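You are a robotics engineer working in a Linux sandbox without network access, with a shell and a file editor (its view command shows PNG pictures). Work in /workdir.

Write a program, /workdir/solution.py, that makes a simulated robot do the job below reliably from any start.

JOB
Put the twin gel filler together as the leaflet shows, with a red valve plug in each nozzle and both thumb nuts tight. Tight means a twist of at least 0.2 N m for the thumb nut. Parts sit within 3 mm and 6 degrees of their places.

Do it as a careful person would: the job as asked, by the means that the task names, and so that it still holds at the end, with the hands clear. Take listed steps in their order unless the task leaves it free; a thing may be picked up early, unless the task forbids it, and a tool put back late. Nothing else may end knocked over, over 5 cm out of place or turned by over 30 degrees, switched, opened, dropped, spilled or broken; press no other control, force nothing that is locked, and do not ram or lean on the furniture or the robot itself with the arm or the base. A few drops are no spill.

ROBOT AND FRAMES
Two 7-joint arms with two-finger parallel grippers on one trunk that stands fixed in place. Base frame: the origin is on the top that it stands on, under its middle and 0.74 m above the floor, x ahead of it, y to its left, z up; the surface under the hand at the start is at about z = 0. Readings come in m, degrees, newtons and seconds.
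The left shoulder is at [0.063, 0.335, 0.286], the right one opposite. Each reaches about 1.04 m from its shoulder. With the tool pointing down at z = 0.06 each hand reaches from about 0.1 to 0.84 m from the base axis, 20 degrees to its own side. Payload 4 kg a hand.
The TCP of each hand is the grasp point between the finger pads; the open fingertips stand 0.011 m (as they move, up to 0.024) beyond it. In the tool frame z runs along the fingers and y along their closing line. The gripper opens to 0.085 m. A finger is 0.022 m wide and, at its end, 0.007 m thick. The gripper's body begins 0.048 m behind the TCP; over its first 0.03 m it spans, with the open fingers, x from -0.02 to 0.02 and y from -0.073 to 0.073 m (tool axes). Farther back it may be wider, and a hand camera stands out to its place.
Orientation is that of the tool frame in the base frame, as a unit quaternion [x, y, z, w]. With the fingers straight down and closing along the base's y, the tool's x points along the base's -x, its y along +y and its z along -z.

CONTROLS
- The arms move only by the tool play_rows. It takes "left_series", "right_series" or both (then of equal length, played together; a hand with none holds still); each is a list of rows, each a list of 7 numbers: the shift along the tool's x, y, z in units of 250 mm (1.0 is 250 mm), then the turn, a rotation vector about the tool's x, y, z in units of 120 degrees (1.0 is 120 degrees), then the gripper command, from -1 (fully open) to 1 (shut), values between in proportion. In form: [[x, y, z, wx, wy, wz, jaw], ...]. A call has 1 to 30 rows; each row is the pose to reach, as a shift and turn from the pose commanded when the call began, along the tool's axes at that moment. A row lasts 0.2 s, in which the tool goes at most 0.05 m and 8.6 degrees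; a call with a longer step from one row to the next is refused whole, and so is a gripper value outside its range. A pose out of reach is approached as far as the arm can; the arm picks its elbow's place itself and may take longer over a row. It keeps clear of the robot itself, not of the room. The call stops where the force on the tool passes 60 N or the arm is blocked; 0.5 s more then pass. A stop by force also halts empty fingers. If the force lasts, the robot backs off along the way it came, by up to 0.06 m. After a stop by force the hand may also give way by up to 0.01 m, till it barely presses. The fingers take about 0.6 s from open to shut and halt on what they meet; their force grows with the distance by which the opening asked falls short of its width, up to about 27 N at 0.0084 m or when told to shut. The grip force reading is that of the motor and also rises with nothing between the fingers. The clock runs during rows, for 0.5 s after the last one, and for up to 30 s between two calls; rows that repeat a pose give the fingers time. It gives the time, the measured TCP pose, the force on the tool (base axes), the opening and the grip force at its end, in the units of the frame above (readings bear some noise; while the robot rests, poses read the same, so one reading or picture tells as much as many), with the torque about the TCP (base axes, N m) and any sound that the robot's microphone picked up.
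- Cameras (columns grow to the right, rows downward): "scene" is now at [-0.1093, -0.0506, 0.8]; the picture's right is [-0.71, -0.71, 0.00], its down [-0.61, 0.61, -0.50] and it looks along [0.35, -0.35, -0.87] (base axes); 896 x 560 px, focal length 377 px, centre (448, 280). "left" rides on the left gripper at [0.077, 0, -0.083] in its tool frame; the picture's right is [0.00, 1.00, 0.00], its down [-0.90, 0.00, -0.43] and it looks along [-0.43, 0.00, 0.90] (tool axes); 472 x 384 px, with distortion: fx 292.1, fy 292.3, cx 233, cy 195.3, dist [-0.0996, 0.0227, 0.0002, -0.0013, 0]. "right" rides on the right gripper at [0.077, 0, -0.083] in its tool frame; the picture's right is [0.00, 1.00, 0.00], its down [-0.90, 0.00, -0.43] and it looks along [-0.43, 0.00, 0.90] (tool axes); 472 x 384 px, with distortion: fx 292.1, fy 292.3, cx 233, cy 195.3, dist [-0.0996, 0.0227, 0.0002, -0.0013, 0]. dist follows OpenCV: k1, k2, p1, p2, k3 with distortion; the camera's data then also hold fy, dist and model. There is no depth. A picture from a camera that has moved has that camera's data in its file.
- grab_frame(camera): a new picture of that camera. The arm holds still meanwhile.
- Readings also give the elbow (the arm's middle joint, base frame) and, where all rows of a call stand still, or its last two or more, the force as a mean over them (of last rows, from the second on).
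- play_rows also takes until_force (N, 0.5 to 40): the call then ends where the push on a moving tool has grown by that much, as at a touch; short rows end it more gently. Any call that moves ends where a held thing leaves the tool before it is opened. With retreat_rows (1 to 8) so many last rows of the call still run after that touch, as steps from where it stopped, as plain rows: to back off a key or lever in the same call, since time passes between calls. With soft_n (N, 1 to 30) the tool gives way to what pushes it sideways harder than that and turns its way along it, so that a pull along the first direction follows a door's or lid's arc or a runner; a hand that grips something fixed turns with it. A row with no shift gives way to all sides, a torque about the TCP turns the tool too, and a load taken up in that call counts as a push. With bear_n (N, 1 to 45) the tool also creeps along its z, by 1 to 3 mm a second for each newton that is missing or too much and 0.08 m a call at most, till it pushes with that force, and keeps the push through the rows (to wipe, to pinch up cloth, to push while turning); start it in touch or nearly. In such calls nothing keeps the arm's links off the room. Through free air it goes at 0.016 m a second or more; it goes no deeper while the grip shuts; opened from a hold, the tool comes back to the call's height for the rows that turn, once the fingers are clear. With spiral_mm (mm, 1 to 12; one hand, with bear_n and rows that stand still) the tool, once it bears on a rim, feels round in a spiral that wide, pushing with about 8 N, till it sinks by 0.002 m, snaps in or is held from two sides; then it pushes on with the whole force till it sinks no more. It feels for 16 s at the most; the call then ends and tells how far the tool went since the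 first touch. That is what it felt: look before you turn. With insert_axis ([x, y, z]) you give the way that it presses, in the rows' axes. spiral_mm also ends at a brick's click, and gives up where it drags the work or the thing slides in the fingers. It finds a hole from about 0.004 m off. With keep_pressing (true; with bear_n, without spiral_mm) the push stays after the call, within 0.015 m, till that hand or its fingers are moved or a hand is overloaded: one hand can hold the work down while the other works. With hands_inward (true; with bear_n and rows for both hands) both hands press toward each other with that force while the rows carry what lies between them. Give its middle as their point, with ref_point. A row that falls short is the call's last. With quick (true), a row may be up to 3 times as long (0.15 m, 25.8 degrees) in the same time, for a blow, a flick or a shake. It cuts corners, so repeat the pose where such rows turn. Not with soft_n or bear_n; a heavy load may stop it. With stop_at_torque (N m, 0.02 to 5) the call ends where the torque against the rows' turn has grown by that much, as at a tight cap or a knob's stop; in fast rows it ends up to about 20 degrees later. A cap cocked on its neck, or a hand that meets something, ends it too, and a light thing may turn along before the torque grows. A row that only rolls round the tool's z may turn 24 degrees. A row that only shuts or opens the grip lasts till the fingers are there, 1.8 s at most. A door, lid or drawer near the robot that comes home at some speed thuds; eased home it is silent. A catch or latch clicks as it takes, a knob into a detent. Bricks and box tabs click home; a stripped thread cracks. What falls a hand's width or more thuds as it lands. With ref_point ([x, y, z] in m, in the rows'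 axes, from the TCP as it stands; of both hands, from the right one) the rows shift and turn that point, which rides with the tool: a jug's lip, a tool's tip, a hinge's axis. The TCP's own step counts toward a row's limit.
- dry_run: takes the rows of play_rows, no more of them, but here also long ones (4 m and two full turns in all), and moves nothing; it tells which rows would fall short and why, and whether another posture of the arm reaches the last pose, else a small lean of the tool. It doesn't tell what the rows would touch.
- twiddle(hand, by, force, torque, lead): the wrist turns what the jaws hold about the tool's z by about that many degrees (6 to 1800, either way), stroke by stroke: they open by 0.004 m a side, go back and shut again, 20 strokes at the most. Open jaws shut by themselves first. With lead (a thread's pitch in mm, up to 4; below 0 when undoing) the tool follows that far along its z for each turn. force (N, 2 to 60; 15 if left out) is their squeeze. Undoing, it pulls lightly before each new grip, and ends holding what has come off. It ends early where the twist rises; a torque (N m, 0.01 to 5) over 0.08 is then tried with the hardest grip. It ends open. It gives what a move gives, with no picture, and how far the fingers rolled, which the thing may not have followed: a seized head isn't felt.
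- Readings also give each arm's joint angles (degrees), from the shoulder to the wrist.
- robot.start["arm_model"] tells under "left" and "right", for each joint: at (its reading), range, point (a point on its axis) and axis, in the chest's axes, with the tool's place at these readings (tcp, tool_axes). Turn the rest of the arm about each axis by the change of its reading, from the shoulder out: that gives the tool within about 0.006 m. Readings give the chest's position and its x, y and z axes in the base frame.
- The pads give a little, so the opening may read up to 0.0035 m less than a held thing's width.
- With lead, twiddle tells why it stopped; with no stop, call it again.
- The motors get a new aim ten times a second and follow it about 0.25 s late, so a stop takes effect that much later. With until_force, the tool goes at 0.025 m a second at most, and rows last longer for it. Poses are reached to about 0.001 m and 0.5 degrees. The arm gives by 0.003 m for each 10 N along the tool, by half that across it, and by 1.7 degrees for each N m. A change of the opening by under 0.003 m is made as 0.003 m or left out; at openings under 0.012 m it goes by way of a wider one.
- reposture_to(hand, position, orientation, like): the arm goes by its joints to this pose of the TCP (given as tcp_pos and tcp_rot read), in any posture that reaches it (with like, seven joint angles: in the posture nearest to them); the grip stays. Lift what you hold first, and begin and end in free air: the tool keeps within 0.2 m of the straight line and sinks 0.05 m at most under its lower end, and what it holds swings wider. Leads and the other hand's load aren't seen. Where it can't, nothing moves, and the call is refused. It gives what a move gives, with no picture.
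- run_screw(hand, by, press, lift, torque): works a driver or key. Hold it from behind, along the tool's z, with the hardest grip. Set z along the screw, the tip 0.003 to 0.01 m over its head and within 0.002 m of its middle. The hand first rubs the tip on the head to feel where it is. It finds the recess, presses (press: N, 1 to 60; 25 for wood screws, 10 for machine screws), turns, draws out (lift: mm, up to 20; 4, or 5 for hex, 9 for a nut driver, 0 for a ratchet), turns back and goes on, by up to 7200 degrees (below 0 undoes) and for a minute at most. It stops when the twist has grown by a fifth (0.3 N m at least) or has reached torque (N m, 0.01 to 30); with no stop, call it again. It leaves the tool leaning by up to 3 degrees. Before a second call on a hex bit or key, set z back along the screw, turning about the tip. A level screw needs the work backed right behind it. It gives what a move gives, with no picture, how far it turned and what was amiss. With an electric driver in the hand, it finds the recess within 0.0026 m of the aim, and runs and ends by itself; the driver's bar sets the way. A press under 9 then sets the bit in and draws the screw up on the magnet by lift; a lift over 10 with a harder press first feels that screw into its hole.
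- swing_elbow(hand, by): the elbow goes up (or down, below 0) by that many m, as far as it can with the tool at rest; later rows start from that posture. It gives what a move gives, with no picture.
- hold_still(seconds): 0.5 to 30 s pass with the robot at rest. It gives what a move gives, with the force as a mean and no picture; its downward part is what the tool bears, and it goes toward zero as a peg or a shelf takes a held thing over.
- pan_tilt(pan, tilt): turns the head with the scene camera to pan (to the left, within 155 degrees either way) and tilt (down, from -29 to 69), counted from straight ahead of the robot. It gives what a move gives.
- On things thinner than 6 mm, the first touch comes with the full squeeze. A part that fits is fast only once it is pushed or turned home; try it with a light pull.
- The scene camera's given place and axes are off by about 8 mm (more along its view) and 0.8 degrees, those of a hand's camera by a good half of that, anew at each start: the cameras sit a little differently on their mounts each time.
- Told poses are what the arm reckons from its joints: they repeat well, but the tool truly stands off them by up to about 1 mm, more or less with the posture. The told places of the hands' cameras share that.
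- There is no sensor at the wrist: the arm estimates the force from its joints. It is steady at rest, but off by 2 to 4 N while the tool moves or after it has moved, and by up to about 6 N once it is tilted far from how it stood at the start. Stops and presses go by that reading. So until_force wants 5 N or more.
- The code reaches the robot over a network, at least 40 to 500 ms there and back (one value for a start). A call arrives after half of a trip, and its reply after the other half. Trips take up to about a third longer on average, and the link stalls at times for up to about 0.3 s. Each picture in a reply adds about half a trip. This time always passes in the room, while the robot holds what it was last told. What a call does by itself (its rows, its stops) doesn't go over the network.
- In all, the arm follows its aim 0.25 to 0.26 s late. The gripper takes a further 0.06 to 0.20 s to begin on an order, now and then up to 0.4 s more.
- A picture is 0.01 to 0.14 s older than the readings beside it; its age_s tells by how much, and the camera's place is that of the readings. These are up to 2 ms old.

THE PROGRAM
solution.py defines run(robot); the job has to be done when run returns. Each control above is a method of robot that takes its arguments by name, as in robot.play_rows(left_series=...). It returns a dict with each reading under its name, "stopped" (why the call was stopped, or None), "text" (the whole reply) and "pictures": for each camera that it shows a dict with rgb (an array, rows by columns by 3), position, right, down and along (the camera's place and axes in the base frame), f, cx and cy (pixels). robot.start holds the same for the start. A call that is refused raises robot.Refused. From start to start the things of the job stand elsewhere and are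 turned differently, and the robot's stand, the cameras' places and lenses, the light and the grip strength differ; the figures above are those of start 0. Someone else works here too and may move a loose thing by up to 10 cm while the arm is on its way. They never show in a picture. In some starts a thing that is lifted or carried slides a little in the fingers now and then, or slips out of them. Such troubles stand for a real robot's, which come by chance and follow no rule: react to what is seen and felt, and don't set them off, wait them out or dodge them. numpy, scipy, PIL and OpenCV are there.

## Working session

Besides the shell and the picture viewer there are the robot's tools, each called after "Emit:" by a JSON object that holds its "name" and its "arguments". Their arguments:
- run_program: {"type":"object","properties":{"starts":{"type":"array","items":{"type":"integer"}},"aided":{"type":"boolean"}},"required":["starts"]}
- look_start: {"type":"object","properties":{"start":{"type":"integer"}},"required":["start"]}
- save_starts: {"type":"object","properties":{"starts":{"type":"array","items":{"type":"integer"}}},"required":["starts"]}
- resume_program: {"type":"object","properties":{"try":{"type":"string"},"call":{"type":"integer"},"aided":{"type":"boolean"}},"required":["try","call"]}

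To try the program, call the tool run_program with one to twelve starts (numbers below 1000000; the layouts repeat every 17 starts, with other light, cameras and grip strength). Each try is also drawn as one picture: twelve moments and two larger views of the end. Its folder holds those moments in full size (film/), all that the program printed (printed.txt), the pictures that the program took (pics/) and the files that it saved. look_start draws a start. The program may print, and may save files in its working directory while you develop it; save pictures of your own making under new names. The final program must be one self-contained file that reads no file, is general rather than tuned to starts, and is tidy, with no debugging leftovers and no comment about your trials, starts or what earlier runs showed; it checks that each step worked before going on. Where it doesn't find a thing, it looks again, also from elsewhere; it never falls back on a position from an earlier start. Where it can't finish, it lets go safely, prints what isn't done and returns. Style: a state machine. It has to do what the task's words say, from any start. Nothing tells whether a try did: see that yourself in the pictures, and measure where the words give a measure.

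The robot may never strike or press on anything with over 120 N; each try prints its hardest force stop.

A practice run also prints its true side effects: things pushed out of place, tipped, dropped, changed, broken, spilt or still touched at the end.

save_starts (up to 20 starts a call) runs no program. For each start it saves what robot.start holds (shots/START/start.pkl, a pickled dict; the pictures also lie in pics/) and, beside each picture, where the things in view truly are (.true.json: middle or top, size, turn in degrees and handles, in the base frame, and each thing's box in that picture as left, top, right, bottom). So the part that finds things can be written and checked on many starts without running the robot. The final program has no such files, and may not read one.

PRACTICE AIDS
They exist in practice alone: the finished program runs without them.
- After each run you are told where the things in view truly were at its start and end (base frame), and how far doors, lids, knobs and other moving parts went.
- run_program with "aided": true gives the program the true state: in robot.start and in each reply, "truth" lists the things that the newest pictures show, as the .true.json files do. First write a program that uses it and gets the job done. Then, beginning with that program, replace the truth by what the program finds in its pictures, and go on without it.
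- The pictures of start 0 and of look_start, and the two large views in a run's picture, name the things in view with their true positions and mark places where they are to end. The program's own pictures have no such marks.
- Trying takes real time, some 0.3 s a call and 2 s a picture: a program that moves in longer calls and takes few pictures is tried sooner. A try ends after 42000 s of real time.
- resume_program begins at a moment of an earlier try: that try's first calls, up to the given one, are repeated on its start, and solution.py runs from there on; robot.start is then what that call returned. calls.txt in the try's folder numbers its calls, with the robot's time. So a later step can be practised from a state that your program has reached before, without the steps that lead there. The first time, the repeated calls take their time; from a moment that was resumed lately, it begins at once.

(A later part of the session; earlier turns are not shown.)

```bash
cd /workdir && cat src/70_job.py
```

```text
# ---------------------------------------------------------------- the job

@dataclass
class Step:
    """A part and its place, as the leaflet shows it."""
    kind: str
    x: float                              # along the base, from its middle
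    z: float                              # over the base's foot
    lead: float                           # the straight way down into the place
    centred_on: str = "base"
    lean: float = 30                      # the most that the grasp may lean
    aside: float = 0                      # how far to the side the camera sees past the part
    entered: float = 4                    # how far short of the place a light push may end
    push: float = 0                       # the force that takes it further in the grip


def pair(kind, x, *arguments, **options):
    return [Step(kind, side * x, *arguments, **options) for side in (-1, 1)]


STEPS = [
    Step("pan", 0, 12, 6, entered=2.2),
    Step("nozzle plate", 0, 72, 96, aside=65),
    *pair("nozzle", BORE_X, 54, 26, "nozzle plate"),
    *pair("plug", BORE_X, 83, 12, "nozzle", lean=15, entered=15, push=45),
    *pair("barrel", BORE_X, 88, 15, "nozzle"),
    *pair("piston", BORE_X, 95, 49, "barrel", lean=25, entered=46.5, push=30),
    Step("clamp plate", 0, 144, 46, aside=65),
    *pair("nut", POST_X, 152, 16, lean=0, entered=11),
    Step("bar", 0, 178, 12, "piston", aside=30, entered=8, push=15),
]
MOUTHS = {        # the points of a part at which the next one enters
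    "nozzle plate": [(-BORE_X, 0, 8), (BORE_X, 0, 8)], "nozzle": [(0, 0, 41)], "barrel": [(0, 0, 56)], "piston": [(0, 0, 95)],
}
SURVEY = [        # points of the board and the directions from which to look at them
    (-260, 110, 180), (-260, -80, 0), (-30, -80, 180), (-30, 120, 90),
    (190, 120, 180), (190, -80, 0), (380, -80, 0), (380, 110, 0),
]
UNSEEN = Shape().block(520, 260, 0, 105, opaque=False)    # where a loose part may stand, in the board's frame
PITCH = 1.25
TIGHT = 0.35      # N m
CLEAR = 245       # the TCP's height at which the fingers are above the filler
TOUCH = 7         # N


class Job:
    """The state machine: each state is a method that does one thing, checks it and returns the next state."""

    def __init__(self, robot):
        self.robot = robot
        self.arm = self.plan = self.board = None
        self.done = 0                     # steps
        self.setbacks = 0                 # in the present step
        self.task = None
        self.which = 0                    # of the poses of the task's place
        self.misses = 0                   # of that place
        self.as_seen = None               # the held part's pose in the tool frame by the last picture alone
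        self.sought = None                # the point about which to look for parts
        self.inspected = set()            # parts that were found from near by
        self.clamp_top = 0.0              # as the fingertips felt it

    def run(self):
        state = self.find_bench
        while state:
            try:
                state = state()
            except self.robot.Refused as refusal:
                state = None if state == self.give_up else self.retry(f"a call was refused ({refusal})", self.give_up)
        if self.done < len(STEPS):
            print("Not done:", ", ".join(step.kind for step in STEPS[self.done:]))

    # ------------------------------------------------------------ what the states share

    @property
    def step(self):
        return STEPS[self.done]

    @property
    def base(self):
        return self.plan.filler[0]

    @property
    def final(self):
        """Whether the task takes the part to its place in the filler."""
        return self.task.place.on is self.base

    def retry(self, reason, state):
        """The state that deals with a setback, unless there have been too many."""
        self.setbacks += 1
        print(f"{self.step.kind}: {reason}")
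        return state if self.setbacks < 14 else self.give_up

    def lost(self, reason, point):
        """Forget the task's part, and look for it about the point."""
        self.plan.load = None
        if self.task.part in self.plan.loose:
            self.plan.loose.remove(self.task.part)
        self.sought = np.array([*point[:2], 25])
        return self.retry(reason, self.search)

    def hold_failed(self, reason):
        """The state that follows when carrying went wrong."""
        if self.arm.opening < 1.2:
            return self.lost("it slipped out of the fingers", self.arm.T[:3, 3])
        return self.retry(reason, self.set_aside)

    def take_stock(self, views):
        """Bring the list of loose parts up to date with the views."""
        plan = self.plan
        for part in list(plan.loose):
            if sum(view.sees(apply(part.T, part.shape.core), set(plan.things) - {part}).mean() for view in views) > 1.5:
                copy = Body(part.kind, part.T)
                refine({copy: (2, 2, 0.5, 0, 0, 1)}, views, set(plan.things) - {part})
                if looks_right(copy, views, set(plan.things) - {part}) < 0.2:
                    plan.loose.remove(part)
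        for kind in ("clamp plate", "pan", "bar", "nut", "plug", "nozzle plate", "nozzle", "piston", "barrel"):
            missing = sum(step.kind == kind for step in STEPS) - sum(thing.kind == kind for thing in plan.things)
            if missing > 0:
                plan.loose += find_parts(kind, missing, views, plan.things)

    def look_carefully(self, look):
        """The views that look() takes while the hand stays above any loose part, known or not."""
        self.arm.rise(160)
        self.plan.fixed.append(Body("unseen", self.board.T, UNSEEN))
        views = look()
        self.plan.fixed.pop()
        return views

    def look_over_board(self):
        sights = [(apply(self.board.T, (x, y, 0)), heading(self.board.T[:3, 0]) + yaw) for x, y, yaw in SURVEY]
        return self.look_carefully(partial(self.plan.look_at, sights, 350))

    def seat(self):
        """The present step's place in the base's frame, centred on what truly takes the part."""
        step = self.step
        mouths = [point for part in self.plan.filler if part.kind == step.centred_on
                  for point in apply(inv(self.base.T) @ part.T, MOUTHS.get(part.kind, np.zeros((0, 3))))
                  if abs(point[0] - step.x) < 40]
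        x, y, _ = np.mean(mouths, axis=0) if mouths else (step.x, 0, 0)
        yaw = wrap(2 * heading(mouths[1] - mouths[0])) / 2 if len(mouths) == 2 else 0
        return shift(x, y, step.z) @ turn(z=yaw)

    def final_place(self):
        return Place(self.base, spins(self.step.kind, self.seat()), self.step.lead)

    def goal(self):
        place = self.final_place() if self.final else self.task.place
        return place.on.T @ place.poses[self.which]

    def aim(self, height):
        """The tool's pose that puts the held part so far over its goal."""
        return shift(z=height) @ self.goal() @ inv(self.plan.load.T)

    def gap(self):
        """How far the held part is above its goal."""
        return (self.arm.reading @ self.plan.load.T)[2, 3] - self.goal()[2, 3]

    def choose_pose(self):
        """Pick the place's pose that suits the way the part is held; true if there is one."""
        place, tool = self.task.place, inv(self.plan.load.T)
        turning = [norm(rotation_vector(inv(self.arm.T) @ place.on.T @ T @ tool)) for T in place.poses]
        score = rate_place(self.plan, place, tool, self.task.grasp.loose) - 0.02 * np.array(turning)
        self.which = score.argmax()
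        return np.isfinite(score.max())

    def take_load(self, part):
        """Measure how the part that was just gripped lies in the fingers."""
        arm, grasp = self.arm, self.task.grasp
        view = arm.look()
        off = inv(arm.T) @ part.T @ grasp.T
        held = Body(part.kind, arm.T @ shift(off[0, 3], 0, off[2, 3]) @ turn(y=rotation_vector(off)[1]) @ inv(grasp.T))
        unsure = 0 if part.resting else 1
        refine({held: (1, 0.5, 0.5 * unsure, 0, 1.5 * unsure, 0.5)}, [view], axes=arm.T[:3, :3])
        seen = fit_held(held, view)
        if seen.score > edge_match(held, [view]) + 0.3:
            held = seen
        self.plan.loose.remove(part)
        self.plan.load = Body(part.kind, inv(arm.T) @ held.T)
        self.as_seen = inv(arm.T) @ seen.T

    def see_load(self, view):
        """Look whether the part has moved in the fingers; by how many degrees it has swung, or None if it isn't there."""
        arm, load = self.arm, self.plan.load
        seen = fit_held(Body(load.kind, arm.T @ self.as_seen), view)
        if not arm.holds(self.task.grasp.width) or seen.score < 0.25:
            return None
        if pixels_apart(seen, arm.T @ self.as_seen, view) < 1.5:
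            return 0
        before, self.as_seen = load.T, inv(arm.T) @ seen.T
        load.T = self.as_seen
        return angle_between(before[:3, 2], load.T[:3, 2])

    def see_place(self, view, slack):
        """Measure where the place is; true if it is in the view as expected."""
        plan = self.plan
        others = [*plan.things, Body(plan.load.kind, self.arm.T @ plan.load.T)]
        group = tuple(plan.filler) if self.final else (self.board,)
        refine({group: (slack, slack, 0, 0, 0, slack / 4)}, [view], others)
        if not self.final:
            return True
        mates = [part for part in plan.filler[1:] if part.kind == self.step.centred_on]
        if mates:
            refine({part: (slack / 3, slack / 3, 0, 0, 0, 0) for part in mates}, [view], others, spreads=(2, 1.5, 1.2))
        return max(edge_match(part, [view], others) for part in plan.filler) > 0.35

    def tool_over(self, T, opening, part):
        """The best pose of the upright tool with its fingertips at T, or None."""
        tools = np.array([T @ downward(yaw) @ shift(z=-fingertip(opening)) for yaw in range(0, 360, 15)])
        score = self.plan.rate(np.stack([shift(z=up) @ tools for up in (1, 15, 35)], 1), opening, 0, [part])
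        score -= 0.03 * norm(rotation_vector(inv(self.arm.T) @ tools), axis=1)
        return tools[score.argmax()] if np.isfinite(score.max()) else None

    def feel(self, part, opening, force=0):
        """Touch the part's top with the fingertips, and press on it; how far it is above where it belongs, or None."""
        arm, step = self.arm, STEPS[self.plan.filler.index(part) - 1]
        x, y, z = apply(part.T, (0, 0, part.shape.height))
        top = self.base.T[2, 3] + step.z + part.shape.height
        tool = self.tool_over(shift(x, y, top), opening, part)
        if tool is None:
            return None
        above = max(z - top, 0) + 8
        arm.rise(tool[2, 3] + above + 10)
        arm.grip(opening)
        if not (self.plan.travel(shift(z=above + 10) @ tool) and arm.move(shift(z=above) @ tool)):
            return None
        touched = not arm.lower(above + 7, TOUCH)
        if touched and force:
            arm.bear(force)
        arm.look()
        height = arm.T[2, 3] - tool[2, 3]
        arm.back_off(25)
        part.T[2, 3] = top + height - part.shape.height
        return height if touched else None

    # ------------------------------------------------------------ states: finding

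    def find_bench(self):
        """Find the board with the head's camera, and choose the arm."""
        robot = self.robot
        T = find_board([View(robot.start["pictures"]["scene"], Camera())])
        for pan, down in itertools.product((0, -45, 45, -90, 90), (60, 45)):
            if T is None:
                robot.pan_tilt(pan=pan, tilt=down)
                T = find_board([View(robot.grab_frame(camera="scene")["pictures"]["scene"], Camera())])
        if T is None:
            print("The board is nowhere to be seen.")
            return None
        self.board = Body("board", T)
        self.arm, idle = sorted((Arm(robot, side) for side in ("left", "right")), key=lambda arm: norm(arm.shoulder - T[:3, 3]))
        self.plan = Planner(self.arm)
        yaw = yaw_and_lean(idle.T)[0] - heading(idle.T[:3, 3] - idle.shoulder)
        idle.move(shift(*(idle.shoulder[:2] + (200, 0)), 380) @ downward(yaw))
        self.arm.rise(320)
        return self.survey

    def survey(self):
        """Look over the board, set the hand's camera right by it, and find everything."""
        plan, board = self.plan, self.board
        behind = Shape().block(330, 200, 0, 268, y=440, opaque=False)
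        plan.fixed += [Body("unseen", board.T @ shift(*BOARD_PLACES["base"]), Shape().block(130, 70, 0, 168, opaque=False)),
                       Body("unseen", board.T, behind)]
        views = self.look_over_board()
        del plan.fixed[-2:]
        base, *plates = calibrate(views, board) if len(views) > 4 else (None,)
        if not base or edge_match(board, views, [base, *plates]) < 0.5:
            self.setbacks += 4
            return self.retry("the board wasn't made out", self.survey)
        plan.fixed += [board, find_leaflet(views, board) or Body("unseen", board.T, behind)]
        plan.filler = [base]
        plan.loose = [plate for plate in plates if edge_match(plate, views, [base]) > 0.5]
        for plate in plan.loose:
            plate.resting, plate.score, plate.margin = True, 1, 1
        found = edge_match(base, views) > 0.55 or find_filler(views, plan.filler, plan.fixed)
        self.take_stock(views)
        return self.choose if found else self.retry("the base wasn't found", self.find_base)

    def search(self):
        """Look from several sides where a part should be, and over the whole board if it isn't there."""
        plan = self.plan
        known = set(plan.loose)
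        self.arm.grip(40)
        for distance in (240, 380):
            self.take_stock(self.look_carefully(partial(plan.look_round, self.sought, distance)))
            found = [part for part in plan.loose if part not in known and part.kind == self.step.kind]
            if found:
                self.inspected.update(part for part in found if distance < 300 or norm(part.middle - self.sought) < 60)
                return self.choose
        self.take_stock(self.look_over_board())
        return self.choose

    def find_base(self):
        """Look again for the filler, which isn't where it was."""
        plan = self.plan
        self.arm.rise(CLEAR + 70)
        views = plan.look_round(self.base.T[:3, 3], 450)
        if not find_filler(views, plan.filler, plan.fixed):
            self.setbacks += 3
            return self.retry("the base wasn't found", self.find_base)
        return self.carry if plan.load else self.choose

    # ------------------------------------------------------------ states: moving a part

    def choose(self):
        """Decide which part to take and how: straight to its place if a grasp allows it, else to a rest first."""
        plan, step = self.plan, self.step
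        parts = sorted((part for part in plan.loose if part.kind == step.kind), key=lambda part: -part.score)
        if not parts:
            self.setbacks += 3
            self.sought = self.base.middle * (1, 1, 0.3)
            return self.retry("none was found", self.search)
        parts = [part for part in parts if norm(part.middle - (self.base.T @ self.seat())[:3, 3]) < 70 and part.T[2, 3] > 15] or parts
        for part in parts:
            if part not in self.inspected and (part.score < 0.45 or tilt(part.T) > 30 or not part.resting):
                plan.loose.remove(part)
                self.sought, self.setbacks = part.middle, self.setbacks + 1
                return self.search if self.setbacks < 14 else self.give_up
        upright = [grasp for grasp in grasps(step.kind) if grasp.lean <= step.lean]
        tasks = [task for part in parts for task in ways_to_take(plan, part, upright)[:8]]
        self.task = best_task(plan, tasks, self.final_place())
        for part in parts:
            tasks = [] if self.task else ways_to_take(plan, part, grasps(step.kind))
            for place in rests(plan, self.board, part) if tasks else ():
                self.task = self.task or best_task(plan, tasks, place)
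        if self.task:
            return self.pick
        self.inspected -= set(parts)
        self.setbacks += 3
        for part in parts:
            part.score = 0
        return self.retry("no grasp reaches it", self.choose)

    def pick(self):
        """Look at the part from above the grasp, take it and lift it."""
        arm, plan, task = self.arm, self.plan, self.task
        part = task.part
        part.T = task.T
        arm.grip(task.opening)
        if not plan.travel(part.T @ task.grasp.T @ shift(z=-HOVER)):
            return self.lost("the hand didn't get to it", part.middle)
        view = arm.look()
        before = part.middle
        refine({part: (3, 3, 0, 0, 0, 3) if part.resting else (3, 3, 0.5, 1.5, 1.5, 3)}, [view], plan.things)
        if looks_right(part, [view], plan.things) < 0.27 or norm(part.middle - before) > 5:
            return self.lost("it isn't where it was", before)
        tool = part.T @ task.grasp.T
        reached = arm.move(tool @ shift(z=-18)) and arm.move(tool, until_force=TOUCH + 2)
        if reached or norm((arm.T - tool)[:3, 3]) < 2:
            arm.grip(0)
        if not arm.holds(task.grasp.width) or arm.asked:
            arm.grip(task.opening)
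            arm.back_off(HOVER)
            return self.lost("the grasp missed", part.middle)
        self.take_load(part)
        arm.rise(arm.T[2, 3] + 40)
        self.misses = 0
        return self.carry

    def carry(self):
        """Bring the part over its place, and see how it lies in the fingers and where the place is now."""
        arm, plan = self.arm, self.plan
        if not arm.holds(self.task.grasp.width) or not self.choose_pose():
            return self.hold_failed("it can't be put in place as it is held")
        over = self.aim(self.task.place.lead + 25)
        aside = self.step.aside * self.final * self.base.T[:3, 1]
        if not any(arm.holds(self.task.grasp.width) and plan.travel(shift(*side * aside) @ over) for side in (-1, 1)):
            return self.hold_failed("no way leads to its place")
        view = arm.look()
        swung = self.see_load(view)
        if swung is None:
            return self.hold_failed("it lies askew in the fingers")
        if not self.see_place(view, 2):
            return self.retry("the filler isn't where it was", self.find_base)
        return self.retry("it has swung in the fingers", self.carry) if swung > 5 else self.line_up

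    def line_up(self):
        """Hold the part just over its place, and correct by one more picture."""
        arm, lead = self.arm, self.task.place.lead
        if not arm.move(self.aim(lead + 7), 100):
            return self.hold_failed("the way down is blocked")
        view = arm.look()
        swung = self.see_load(view)
        if swung is None:
            return self.hold_failed("it lies askew in the fingers")
        if swung > 5:
            return self.back_out("it has swung in the fingers")
        self.see_place(view, 0.7)
        return self.insert if arm.move(self.aim(lead + 4)) else self.back_out("the way down is blocked")

    def insert(self):
        """Lower the part into its place; after a miss, feel for the opening."""
        arm, step, lead = self.arm, self.step, self.task.place.lead
        entered = (step.entered if self.final else 4) + 0.5 * min(self.misses, 2)
        if self.final and step.aside and lead > 20 and arm.lower(self.gap() - lead + 12, TOUCH):
            swung = self.see_load(arm.look())
            if swung is None or swung > 3:
                return self.back_out("it caught on a post")
        arm.lower(self.gap() + 5, TOUCH)
        if self.gap() > entered and self.misses % 2:
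            arm.bear(TOUCH + 2, spiral=4)
            arm.lower(self.gap() + 5, TOUCH)
        if self.gap() > entered or not arm.holds(self.task.grasp.width):
            return self.back_out(f"it stopped {self.gap():.0f} mm short")
        return self.push if self.final and step.push and self.gap() > 1.5 else self.release

    def push(self):
        """Push a part that sits tight further in."""
        arm, step = self.arm, self.step
        if step.kind == "plug":
            arm.bear(step.push, spiral=4)
            if self.gap() < 4:
                arm.move(shift(*np.clip((self.base.T @ shift(step.x) - arm.T @ self.plan.load.T)[:2, 3], -2, 2)) @ arm.T)
                self.see_place(arm.look(), 2)
        else:
            arm.lower(self.gap() + 1 + 0.3 * step.push, step.push)
        return self.release if self.gap() < step.lead - 4 else self.back_out("it didn't go in")

    def back_out(self, reason):
        self.misses += 1
        self.arm.rise(self.aim(self.task.place.lead + 20)[2, 3])
        if self.arm.opening < 1.2 or self.misses > 3:
            return self.hold_failed(reason)
        return self.retry(reason, self.carry)

    def release(self):
        """Let go, back off, and see that the part stays as it was put."""
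        arm, plan = self.arm, self.plan
        part = Body(plan.load.kind, shift(z=max(self.gap(), 0) * (self.final and self.step.entered > 4)) @ self.goal())
        put = part.T
        arm.grip(self.task.grasp.loose)
        plan.load = None
        arm.back_off(45)
        view = arm.look()
        refine({part: (1.5, 1.5, 0, 1, 1, 1)}, [view], plan.things)
        stays = edge_match(part, [view], plan.things) > 0.28 and norm((part.T - put)[:3, 3]) < 3.5
        part.T = shift(*(part.middle - apply(put, part.shape.middle))[:2]) @ put
        if not stays:
            arm.rise(CLEAR)
            return self.lost("it didn't stay as it was put", part.middle)
        if self.final:
            plan.filler.append(part)
            return {"nut": self.run_down, "clamp plate": self.gauge}.get(part.kind, self.press if self.step.push else self.advance)
        part.resting, part.score, part.margin = True, 1, 1.5
        plan.loose.append(part)
        self.inspected.add(part)
        arm.rise(150)
        return self.retry("set down for a better grasp", self.choose)

    def set_aside(self):
        """Put down what the fingers hold, however it lies in them, and look for it there."""
        self.put_down()
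        return self.lost("put down to be taken anew", self.arm.T[:3, 3])

    def put_down(self):
        arm, plan = self.arm, self.plan
        held = arm.T @ plan.load.T
        low = apply(held, plan.load.shape.hull)[:, 2].min()
        for spot in free_spots(plan, self.board, held[:3, 3]):
            way = apply(self.board.T, spot) + 30 * UP - (*apply(held, plan.load.shape.middle)[:2], low)
            if plan.travel(shift(*way) @ held @ inv(plan.load.T)):
                break
        arm.lower(arm.T[2, 3], TOUCH)
        arm.grip(max(arm.opening + 10, 14))
        plan.load = None
        arm.back_off(HOVER)

    # ------------------------------------------------------------ states: making fast

    def unfit(self, reason):
        """Count the last part as loose again."""
        self.task.part = self.plan.filler.pop()
        self.task.part.resting, self.task.part.score = True, 1
        self.plan.loose.append(self.task.part)
        self.inspected.add(self.task.part)
        self.arm.rise(CLEAR)
        return self.retry(reason, self.choose)

    def press(self):
        """Feel with the fingertips that the part is home, and press it there if it isn't."""
        for force in (0, 45, 45):
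            height = self.feel(self.plan.filler[-1], 0, force)
            if height is not None and abs(height) < 2:
                return self.advance
        return self.unfit("it didn't go home")

    def gauge(self):
        """Feel that the clamp plate lies on the barrels; the nuts are measured against that height."""
        self.clamp_top = self.feel(self.plan.filler[-1], 14)
        if self.clamp_top is None or abs(self.clamp_top) > 2.5:
            return self.unfit("it doesn't lie on the barrels")
        return self.advance

    def reach_nut(self, nut, twist):
        """Put the open fingers about the nut, with the wrist turned by so much; true if they came there."""
        grasp = next(grasp for grasp in grasps("nut") if not grasp.lean)
        tools = np.array([nut.T @ turn(z=yaw) @ grasp.T for yaw in range(0, 360, 5)])
        tool = tools[np.abs(self.arm.posture(tools)[3] - twist).argmin()]
        self.arm.grip(grasp.loose)
        return (self.plan.travel(shift(z=35) @ tool) and self.arm.move(shift(z=18) @ tool)
                and self.arm.move(tool, until_force=TOUCH + 2))

    def run_down(self):
        """Screw the nut down till it nearly touches: tightened alone, it would lever the clamp plate up."""
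        arm, nut = self.arm, self.plan.filler[-1]
        height = self.feel(nut, 14)
        if height is None or height > self.step.entered:
            return self.unfit("it doesn't sit on the thread")
        way = height - self.clamp_top - 0.4
        if way < 0.5:
            return self.tighten if self.step.x > 0 else self.advance
        count = int(np.ceil(way / PITCH * 360 / 290))
        stroke = way / PITCH * 360 / count
        if self.reach_nut(nut, stroke / 2 - 15):
            for k in range(count):
                if not (arm.roll(0, stroke, way / count, stop_at_torque=0.5) and arm.roll(36, -stroke * (k < count - 1))):
                    break
        arm.grip(36)
        arm.back_off(35)
        self.setbacks += 2
        return self.run_down if self.setbacks < 14 else self.retry("it doesn't screw down", self.give_up)

    def tighten(self):
        """Tighten the nuts by turns till both hold against the twist."""
        arm, tight = self.arm, 0
        for nut in (self.plan.filler[-1], self.plan.filler[-2]) * 4:
            reached = self.reach_nut(nut, 0)
            if reached:
                arm.call("twiddle", by=400, force=20, torque=TIGHT, lead=PITCH)
                nut.T[2, 3] = self.base.T[2, 3] + self.step.z + self.clamp_top
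            tight = tight + 1 if reached and "torque asked" in (arm.reply["stopped"] or "") else 0
            arm.grip(36)
            arm.back_off(35)
            if tight == 3:
                return self.advance
        return self.retry("the nuts don't get tight", self.give_up)

    def advance(self):
        print(f"{self.step.kind}: in place")
        self.done, self.setbacks = self.done + 1, 0
        self.arm.rise(CLEAR)
        return self.choose if self.done < len(STEPS) else self.finish

    # ------------------------------------------------------------ states: ending

    def finish(self):
        self.arm.rise(CLEAR + 80)
        print("The filler is put together.")

    def give_up(self):
        """Let go safely, and take the hand out of the way."""
        if self.plan and self.plan.load:
            self.put_down()
        if self.plan:
            self.arm.rise(CLEAR + 80)


def run(robot):
    Job(robot).run()
```

```bash
cd /workdir && cat src/00_head.py src/10_geometry.py src/20_shapes.py
```

```text
"""Puts the twin gel filler together as its leaflet shows.

The arm nearer to the work surveys the board with its hand camera and finds each part by fitting a
model to the pictures. It takes the parts in the leaflet's order, stands up those that lie askew,
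lines each one up by sight and feels it into its place. The state machine is the class Job.
Lengths are in mm, angles in degrees, forces in N; a pose is a 4 x 4 matrix in the base frame.
"""
import itertools
from dataclasses import dataclass
from functools import cache, cached_property, partial

import cv2
import numpy as np
from numpy.linalg import inv, norm
from scipy.spatial.transform import Rotation

# ---------------------------------------------------------------- geometry

UP = np.array([0.0, 0.0, 1.0])


def unit(v):
    v = np.asarray(v, float)
    return v / np.maximum(norm(v, axis=-1, keepdims=True), 1e-12)


def dot(a, b):
    return (a * b).sum(-1)


def wrap(angle):
    return (angle + 180) % 360 - 180


def angle_between(a, b):
    return np.degrees(np.arccos(np.clip(dot(unit(a), unit(b)), -1, 1)))


def pose(position=(0, 0, 0), axes=np.eye(3)):
    T = np.eye(4)
    T[:3, :3], T[:3, 3] = axes, position
    return T


def shift(x=0.0, y=0.0, z=0.0):
    return pose((x, y, z))


def turn(x=0.0, y=0.0, z=0.0):
    """The pose that turns by this rotation vector."""
    return pose(axes=cv2.Rodrigues(np.radians([float(x), float(y), float(z)]))[0])


def rotation_vector(T):
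    return Rotation.from_matrix(T[..., :3, :3]).as_rotvec(degrees=True)


def apply(T, points):
    return np.asarray(points, float) @ T[:3, :3].T + T[:3, 3]


def spread_over(poses, points):
    """The points as they lie at each of the poses."""
    return np.asarray(points, float) @ poses[:, :3, :3].transpose(0, 2, 1) + poses[:, None, :3, 3]


def heading(v):
    return np.degrees(np.arctan2(v[1], v[0]))


def tilt(T):
    return angle_between(T[:3, 2], UP)


def swing(a, b):
    """The rotation vector of the shortest turn from direction a to direction b."""
    return unit(np.cross(a, b)) * angle_between(a, b)


def downward(yaw, lean=0.0):
    """A tool pointing down; its camera looks toward yaw, the flatter the more it leans."""
    return turn(z=yaw) @ turn(y=180) @ turn(y=-lean)


def yaw_and_lean(T):
    """A tool's orientation as a yaw of the downward tool and a swing after it."""
    lean = swing(-UP, T[:3, 2])
    return heading((turn(*-lean) @ T)[:3, 1]) - 90, lean


def glide(start, goal, step=40.0, long_way=False):
    """Tool poses from start to goal, each within one row of the one before."""
    (yaw0, lean0), (yaw1, lean1) = yaw_and_lean(start), yaw_and_lean(goal)
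    sweep = wrap(yaw1 - yaw0)
    if long_way:
        sweep -= np.copysign(360, sweep)
    way = goal[:3, 3] - start[:3, 3]
    count = int(max(norm(way) / step, (abs(sweep) + norm(lean1 - lean0)) / 8)) + 1
    return [shift(*(start[:3, 3] + way * t)) @ turn(*(lean0 + (lean1 - lean0) * t))
            @ downward(yaw0 + sweep * t) for t in np.arange(1, count + 1) / count]


# ---------------------------------------------------------------- shapes

class Shape:
    """The edges that a thing shows and the solids that it fills, in its own frame."""

    def __init__(self, contrast=5.0):
        self.contrast = contrast          # the slope in a picture from which its edges begin to count
        self.points, self.tangents = np.zeros((0, 3)), np.zeros((0, 3))
        self.flanks = []
        self.solids = np.zeros((0, 8))    # middle, half size, round?, opaque?
        self.painted = []                 # corner points of the solids in the thing's colour

    def _edge(self, points, tangents):
        self.points = np.vstack([self.points, points])
        self.tangents = np.vstack([self.tangents, np.broadcast_to(tangents, points.shape)])
        return self

    def _solid(self, middle, half, is_round, opaque):
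        self.solids = np.vstack([self.solids, [*middle, *half, is_round, opaque]])
        low = (self.solids[:, :3] - self.solids[:, 3:6]).min(0)
        high = (self.solids[:, :3] + self.solids[:, 3:6]).max(0)
        self.middle, self.radius = (low + high) / 2, norm(high - low) / 2

    def line(self, a, b):
        a, b = np.array(a, float), np.array(b, float)
        count = int(np.clip(norm(b - a) / 3, 3, 40))
        return self._edge(a + np.outer((np.arange(count) + 0.5) / count, b - a), unit(b - a))

    def ring(self, r, z, x=0, y=0):
        a = np.linspace(0, 2 * np.pi, int(np.clip(3 * r, 20, 44)), endpoint=False)
        return self._edge(np.column_stack([x + r * np.cos(a), y + r * np.sin(a), z + 0 * a]),
                          np.column_stack([-np.sin(a), np.cos(a), 0 * a]))

    def frame(self, hx, hy, z, x=0, y=0, corner=0):
        for side in (-1, 1):
            self.line((x - hx + corner, y + side * hy, z), (x + hx - corner, y + side * hy, z))
            self.line((x + side * hx, y - hy + corner, z), (x + side * hx, y + hy - corner, z))
        return self

    def rod(self, r, z0, z1, x=0, y=0, foot=None, opaque=True, painted=True):
        """A round solid along z; with foot, a cone that is that wide at z0."""
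        r0 = r if foot is None else foot
        self.flanks.append((x, y, r0, z0, r, z1))
        mean = (r + r0) / 2
        self._solid((x, y, (z0 + z1) / 2), (mean, mean, (z1 - z0) / 2), True, opaque)
        if painted:
            a = np.linspace(0, 2 * np.pi, 16, endpoint=False)
            self.painted.append(np.vstack([np.column_stack([x + k * np.cos(a), y + k * np.sin(a), z + 0 * a])
                                           for k, z in ((r0, z0), (r, z1))]))
        return self

    def block(self, hx, hy, z0, z1, x=0, y=0, opaque=True, painted=True):
        self._solid((x, y, (z0 + z1) / 2), (hx, hy, (z1 - z0) / 2), False, opaque)
        if painted:
            self.painted.append(np.array(list(itertools.product((x - hx, x + hx), (y - hy, y + hy), (z0, z1)))))
        return self

    @cached_property
    def core(self):
        """Points a little inside the coloured solids."""
        return np.vstack([corners.mean(0) + k * (corners - corners.mean(0)) for corners in self.painted for k in (0.92, 0.6)])

    @cached_property
    def stem(self):
        """Points along the axis of a round part where it is not coloured."""
        axis = np.outer(np.arange(2, self.height, 4), UP)
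        return axis[(axis[:, 2] < self.core[:, 2].min() - 4) | (axis[:, 2] > self.core[:, 2].max() + 4)]

    @cached_property
    def hull(self):
        """Points on the rims of the solids."""
        rims = Shape()
        for x, y, r0, z0, r1, z1 in self.flanks:
            rims.ring(r0, z0, x, y).ring(r1, z1, x, y)
        for x, y, z, hx, hy, hz, *_ in self.solids[self.solids[:, 6] == 0]:
            rims.frame(hx, hy, z - hz, x, y).frame(hx, hy, z + hz, x, y)
        return rims.points[::len(rims.points) // 200 + 1]

    @cached_property
    def height(self):
        return self.hull[:, 2].max()

    def outline(self, eye):
        """Points on the edges and on the flanks' outlines as seen from the eye, with their tangents."""
        points, tangents = [self.points], [self.tangents]
        for x, y, r0, z0, r1, z1 in self.flanks:
            away = np.hypot(eye[0] - x, eye[1] - y)
            r = r0 + (r1 - r0) * (eye[2] - z0) / (z1 - z0)
            if abs(r) >= away:
                continue
            count = int(np.clip((z1 - z0) * away / norm(eye - (x, y, z1)) / 2, 1, 16))
            for a in np.arctan2(eye[1] - y, eye[0] - x) + np.array([-1, 1]) * np.arccos(r / away):
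                low = np.array([x + r0 * np.cos(a), y + r0 * np.sin(a), z0])
                high = np.array([x + r1 * np.cos(a), y + r1 * np.sin(a), z1])
                points.append(low + np.outer((np.arange(count) + 0.5) / count, high - low))
                tangents.append(np.tile(unit(high - low), (count, 1)))
        return np.vstack(points), np.vstack(tangents)

    def hides(self, points, eye, grow):
        """Which points lie behind one of the opaque solids, these grown by so much."""
        solids = self.solids[self.solids[:, 7] > 0]
        half = solids[:, 3:6] + grow
        start = points[:, None] - solids[:, :3]
        ray = (eye - points)[:, None] + 1e-7
        t0, t1 = (-half - start) / ray, (half - start) / ray
        enter, leave = np.minimum(t0, t1).max(2), np.maximum(t0, t1).min(2)
        a, b = dot(ray[..., :2], ray[..., :2]), dot(start[..., :2], ray[..., :2])
        root = np.sqrt(np.maximum(b * b - a * (dot(start[..., :2], start[..., :2]) - half[:, 0] ** 2), 0))
        is_round = solids[:, 6] > 0
        enter = np.where(is_round, np.maximum(enter, (-b - root) / a), enter)
        leave = np.where(is_round, np.minimum(leave, (-b + root) / a), leave)
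        return (np.maximum(enter, 0) < np.minimum(leave, 1)).any(1)

    def distance(self, points):
        """How far the points are from the nearest solid; below zero inside it."""
        offset = points[:, None] - self.solids[:, :3]
        gap = np.abs(offset) - self.solids[:, 3:6]
        is_round = self.solids[:, 6] > 0
        gap[:, is_round, 0] = norm(offset[:, is_round, :2], axis=2) - self.solids[is_round, 3]
        gap[:, is_round, 1] = -np.inf
        return (norm(np.maximum(gap, 0), axis=2) + np.minimum(gap.max(2), 0)).min(1)

    @cached_property
    def balls(self):
        """Balls (middle, radius) that roughly fill the solids."""
        out = []
        for *middle, hx, hy, hz, is_round, _ in self.solids:
            r = min(hx, hy, hz, 10)
            steps = [np.linspace(r - h, h - r, int(np.ceil((h - r) / 7)) + 1) for h in (hx, hy, hz)]
            for x, y, z in itertools.product(*steps):
                squeeze = min(1, (hx - r) / max(np.hypot(x, y), 1e-9)) if is_round else 1
                out.append([middle[0] + x * squeeze, middle[1] + y * squeeze, middle[2] + z, r])
        return np.array(out)


POST_X, BORE_X = 80, 32           # posts and barrels from the filler's middle
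POST_TOP = 168
BOARD_HALF, BOARD_TOP = (360, 160), 8
BOARD_PLACES = {"base": (0, 45, 8), "nozzle plate": (-245, 35, 18), "clamp plate": (-245, -48, 18)}
SOCKETS = {"nozzle": ((310, 38), (310, 113)), "plug": ((205, -36), (150, -36))}
SOCKET_DEPTH = {"nozzle": 26, "plug": 12}
LEAFLET_HALF = (210, 148.5)
LEAFLET_FACE = shift(z=5.4) @ turn(x=60) @ shift(y=LEAFLET_HALF[1])    # from the middle of its foot


def base_shape():
    shape = Shape().block(100, 55, 0, 12).frame(99.2, 54.2, 12)
    for side in (-1, 1):
        x = side * POST_X
        shape.rod(8, 12, 72, x, painted=False).ring(8, 72, x)
        shape.rod(4, 72, POST_TOP, x, painted=False).ring(3.2, POST_TOP, x)
        for hx, hy, cx, cy in ((30, 2, 0, side * 32), (2, 16, side * 65, 0)):
            shape.block(hx, hy, 12, 16, cx, cy, painted=False).frame(hx, hy, 16, cx, cy).frame(hx, hy, 12, cx, cy)
    return shape


def plate_shape(post_hole, bore_hole):
    shape = Shape().block(95, 25, 0, 8).frame(95, 25, 8).frame(95, 25, 0)
    for side in (-1, 1):
        shape.ring(post_hole, 8, side * POST_X).ring(bore_hole, 8, side * BORE_X)
    return shape


def pan_shape():
    shape = Shape().block(62, 29, 0, 2).frame(61.7, 28.7, 15.5, corner=6).frame(59.3, 26.4, 15.5, corner=6)
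    for side in (-1, 1):
        shape.block(62, 1.25, 0, 15.5, y=side * 27.75, painted=False)
        shape.block(1.25, 29, 0, 15.5, x=side * 60.75, painted=False)
    shape.painted = Shape().block(61, 28.5, 0, 15.5).painted
    return shape


def bar_shape():
    shape = Shape().block(55, 11, 0, 14).frame(55, 11, 14).frame(55, 11, 0)
    return shape.ring(3.4, 14, -BORE_X).ring(3.4, 14, BORE_X)


def with_fittings(shape):
    """The shape with the sockets and rests that stand on the board."""
    for kind, r, bore, top in (("nozzle", 13, 8.8, 36), ("plug", 7, 4.5, 22)):
        for x, y in SOCKETS[kind]:
            shape.rod(r, BOARD_TOP, top, x, y, painted=False).ring(r, top, x, y).ring(bore, top, x, y)
    for kind, side in itertools.product(("nozzle plate", "clamp plate"), (-1, 1)):
        x, y, top = BOARD_PLACES[kind]
        shape.block(4, 22, BOARD_TOP, top, x + side * 55, y, painted=False)
    return shape


SHAPES = {
    "board": with_fittings(Shape().block(*BOARD_HALF, 0, BOARD_TOP).frame(*BOARD_HALF, BOARD_TOP).frame(*BOARD_HALF, 0)),
    "fittings": with_fittings(Shape()),
    "leaflet": Shape().block(*LEAFLET_HALF, -3, 0).frame(*LEAFLET_HALF, 0)
                      .block(208, 110, -120, -1, y=-30, painted=False),
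    "base": base_shape(),
    "pan": pan_shape(),
    "nozzle plate": plate_shape(5.5, 9.3),
    "nozzle": Shape().rod(8, 0, 16, foot=3, painted=False).rod(8, 16, 26, painted=False)
                     .rod(21, 26.5, 34).ring(21, 26.8).ring(21, 34.4)
                     .rod(16.5, 34, 40.5).ring(16.6, 40.3).ring(4.2, 40.3),
    "plug": Shape().rod(3.6, 0, 12).ring(3.3, 0.9).rod(7.8, 12, 19.3).ring(7.8, 12).ring(7.8, 19),
    "barrel": Shape(2.5).rod(20, 0, 56, opaque=False).ring(20, 0).ring(20, 56).ring(17.8, 56),
    "piston": Shape().rod(16.5, 0, 16).ring(16.4, 0.4).ring(16.4, 15.7)
                     .rod(4, 16, 83, painted=False).rod(2.6, 83, 95, painted=False).ring(2.6, 95),
    "clamp plate": plate_shape(6, 6),
    "nut": Shape().rod(12.7, 0, 12).ring(12.7, 0).ring(12.4, 12).ring(4.25, 12),
    "bar": bar_shape(),
}


@dataclass(eq=False)
class Body:
    """A thing and its pose in the base frame."""
    kind: str
    T: np.ndarray
    shape: Shape = None
    resting: bool = False                 # on a level top, so that its height and tilt are known
    score: float = 0.0                    # how well it agreed with the views in which it was found
    margin: float = 0.0                   # how far to keep off it, for what is unsure in its pose

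    def __post_init__(self):
        self.shape = self.shape or SHAPES[self.kind]

    @property
    def middle(self):
        return apply(self.T, self.shape.middle)

    def hides(self, points, eye, grow=-0.4):
        back = inv(self.T)
        return self.shape.hides(apply(back, points), apply(back, eye), grow)


def clearance(poses, balls, bodies):
    """For each pose of the balls, their least distance from the bodies."""
    poses = np.asarray(poses).reshape(-1, 4, 4)
    middles = spread_over(poses, balls[:, :3])
    radii = np.broadcast_to(balls[:, 3], middles.shape[:2])
    gaps = np.full(radii.shape, 60.0)
    for body in bodies:
        near = norm(middles - body.middle, axis=2) < body.shape.radius + radii + 30
        if near.any():
            found = body.shape.distance(apply(inv(body.T), middles[near])) - radii[near] - body.margin
            gaps[near] = np.minimum(gaps[near], found)
    return gaps.min(1)


def fingertip(opening):
    """How far the fingertips stand beyond the TCP."""
    return np.sqrt(57.1 ** 2 - (opening / 2 - 5) ** 2) - 32.9


def gripper_balls(opening):
    """Balls that fill the gripper, its camera and the wrist, in the tool frame."""
    tip, half = fingertip(opening), opening / 2
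    knuckle = np.array([55 + 0.13 * opening, -63 - 0.29 * opening])
    finger = [(x, half + 3.75, tip - z, 3.75) for x in (-7.25, 0, 7.25) for z in (3.75, 12, 22, 32)]
    finger += [(x, half + y, tip, 0) for x in (-11, 11) for y in (0.5, 7)]
    finger += [(x, half + 6.5, tip - z, 6) for x in (-5, 5) for z in (13, 24, 35)]
    finger += [(x, half + y, tip - 51, 9) for x in (-7, 7) for y in (10, 22)]
    for t in (0.3, 0.65, 1):
        link = (1 - t) * np.array([half + 9, tip - 48]) + t * np.array([16, -85])
        finger += [(x, *link, 6) for x in (-13.5, 13.5)]
        finger.append((0, *((1 - t) * np.array([half + 24, tip - 48]) + t * knuckle), 10))
    body = [(0, y, -90, 16) for y in (-28, 0, 28)]
    body += [(28 * np.cos(a), 28 * np.sin(a), -111, 10) for a in np.arange(8) * np.pi / 4]
    body += [(0, 0, z, 39 if z > -200 else 47) for z in (-140, -175, -215, -260, -310)]
    body += [(-46, y, z, 8) for y in (-10, 0, 10) for z in (-91, -103, -114)]
    body += [(x, 0, z, 11) for x, z in ((68, -101), (83, -93), (87, -106), (52, -118))]
    body += [(57, y, -158, 20) for y in (-30, 0, 30)]
    return np.array(finger + [(x, -y, z, r) for x, y, z, r in finger] + body)


def finger_shape(opening):
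    """The fingers as blocks in the tool frame, for what they hide from the hand's camera."""
    tip, half, shape = fingertip(opening), opening / 2, Shape()
    for side in (-1, 1):
        shape.block(11, 3.75, tip - 38, tip, y=side * (half + 3.75))
        shape.block(11, 6.5, tip - 42, tip - 7, y=side * (half + 6.5))
        shape.block(18, 17, tip - 62, tip - 38, y=side * (half + 14))
        shape.block(20, 36, -90, tip - 55, y=side * 36)
    return shape
```

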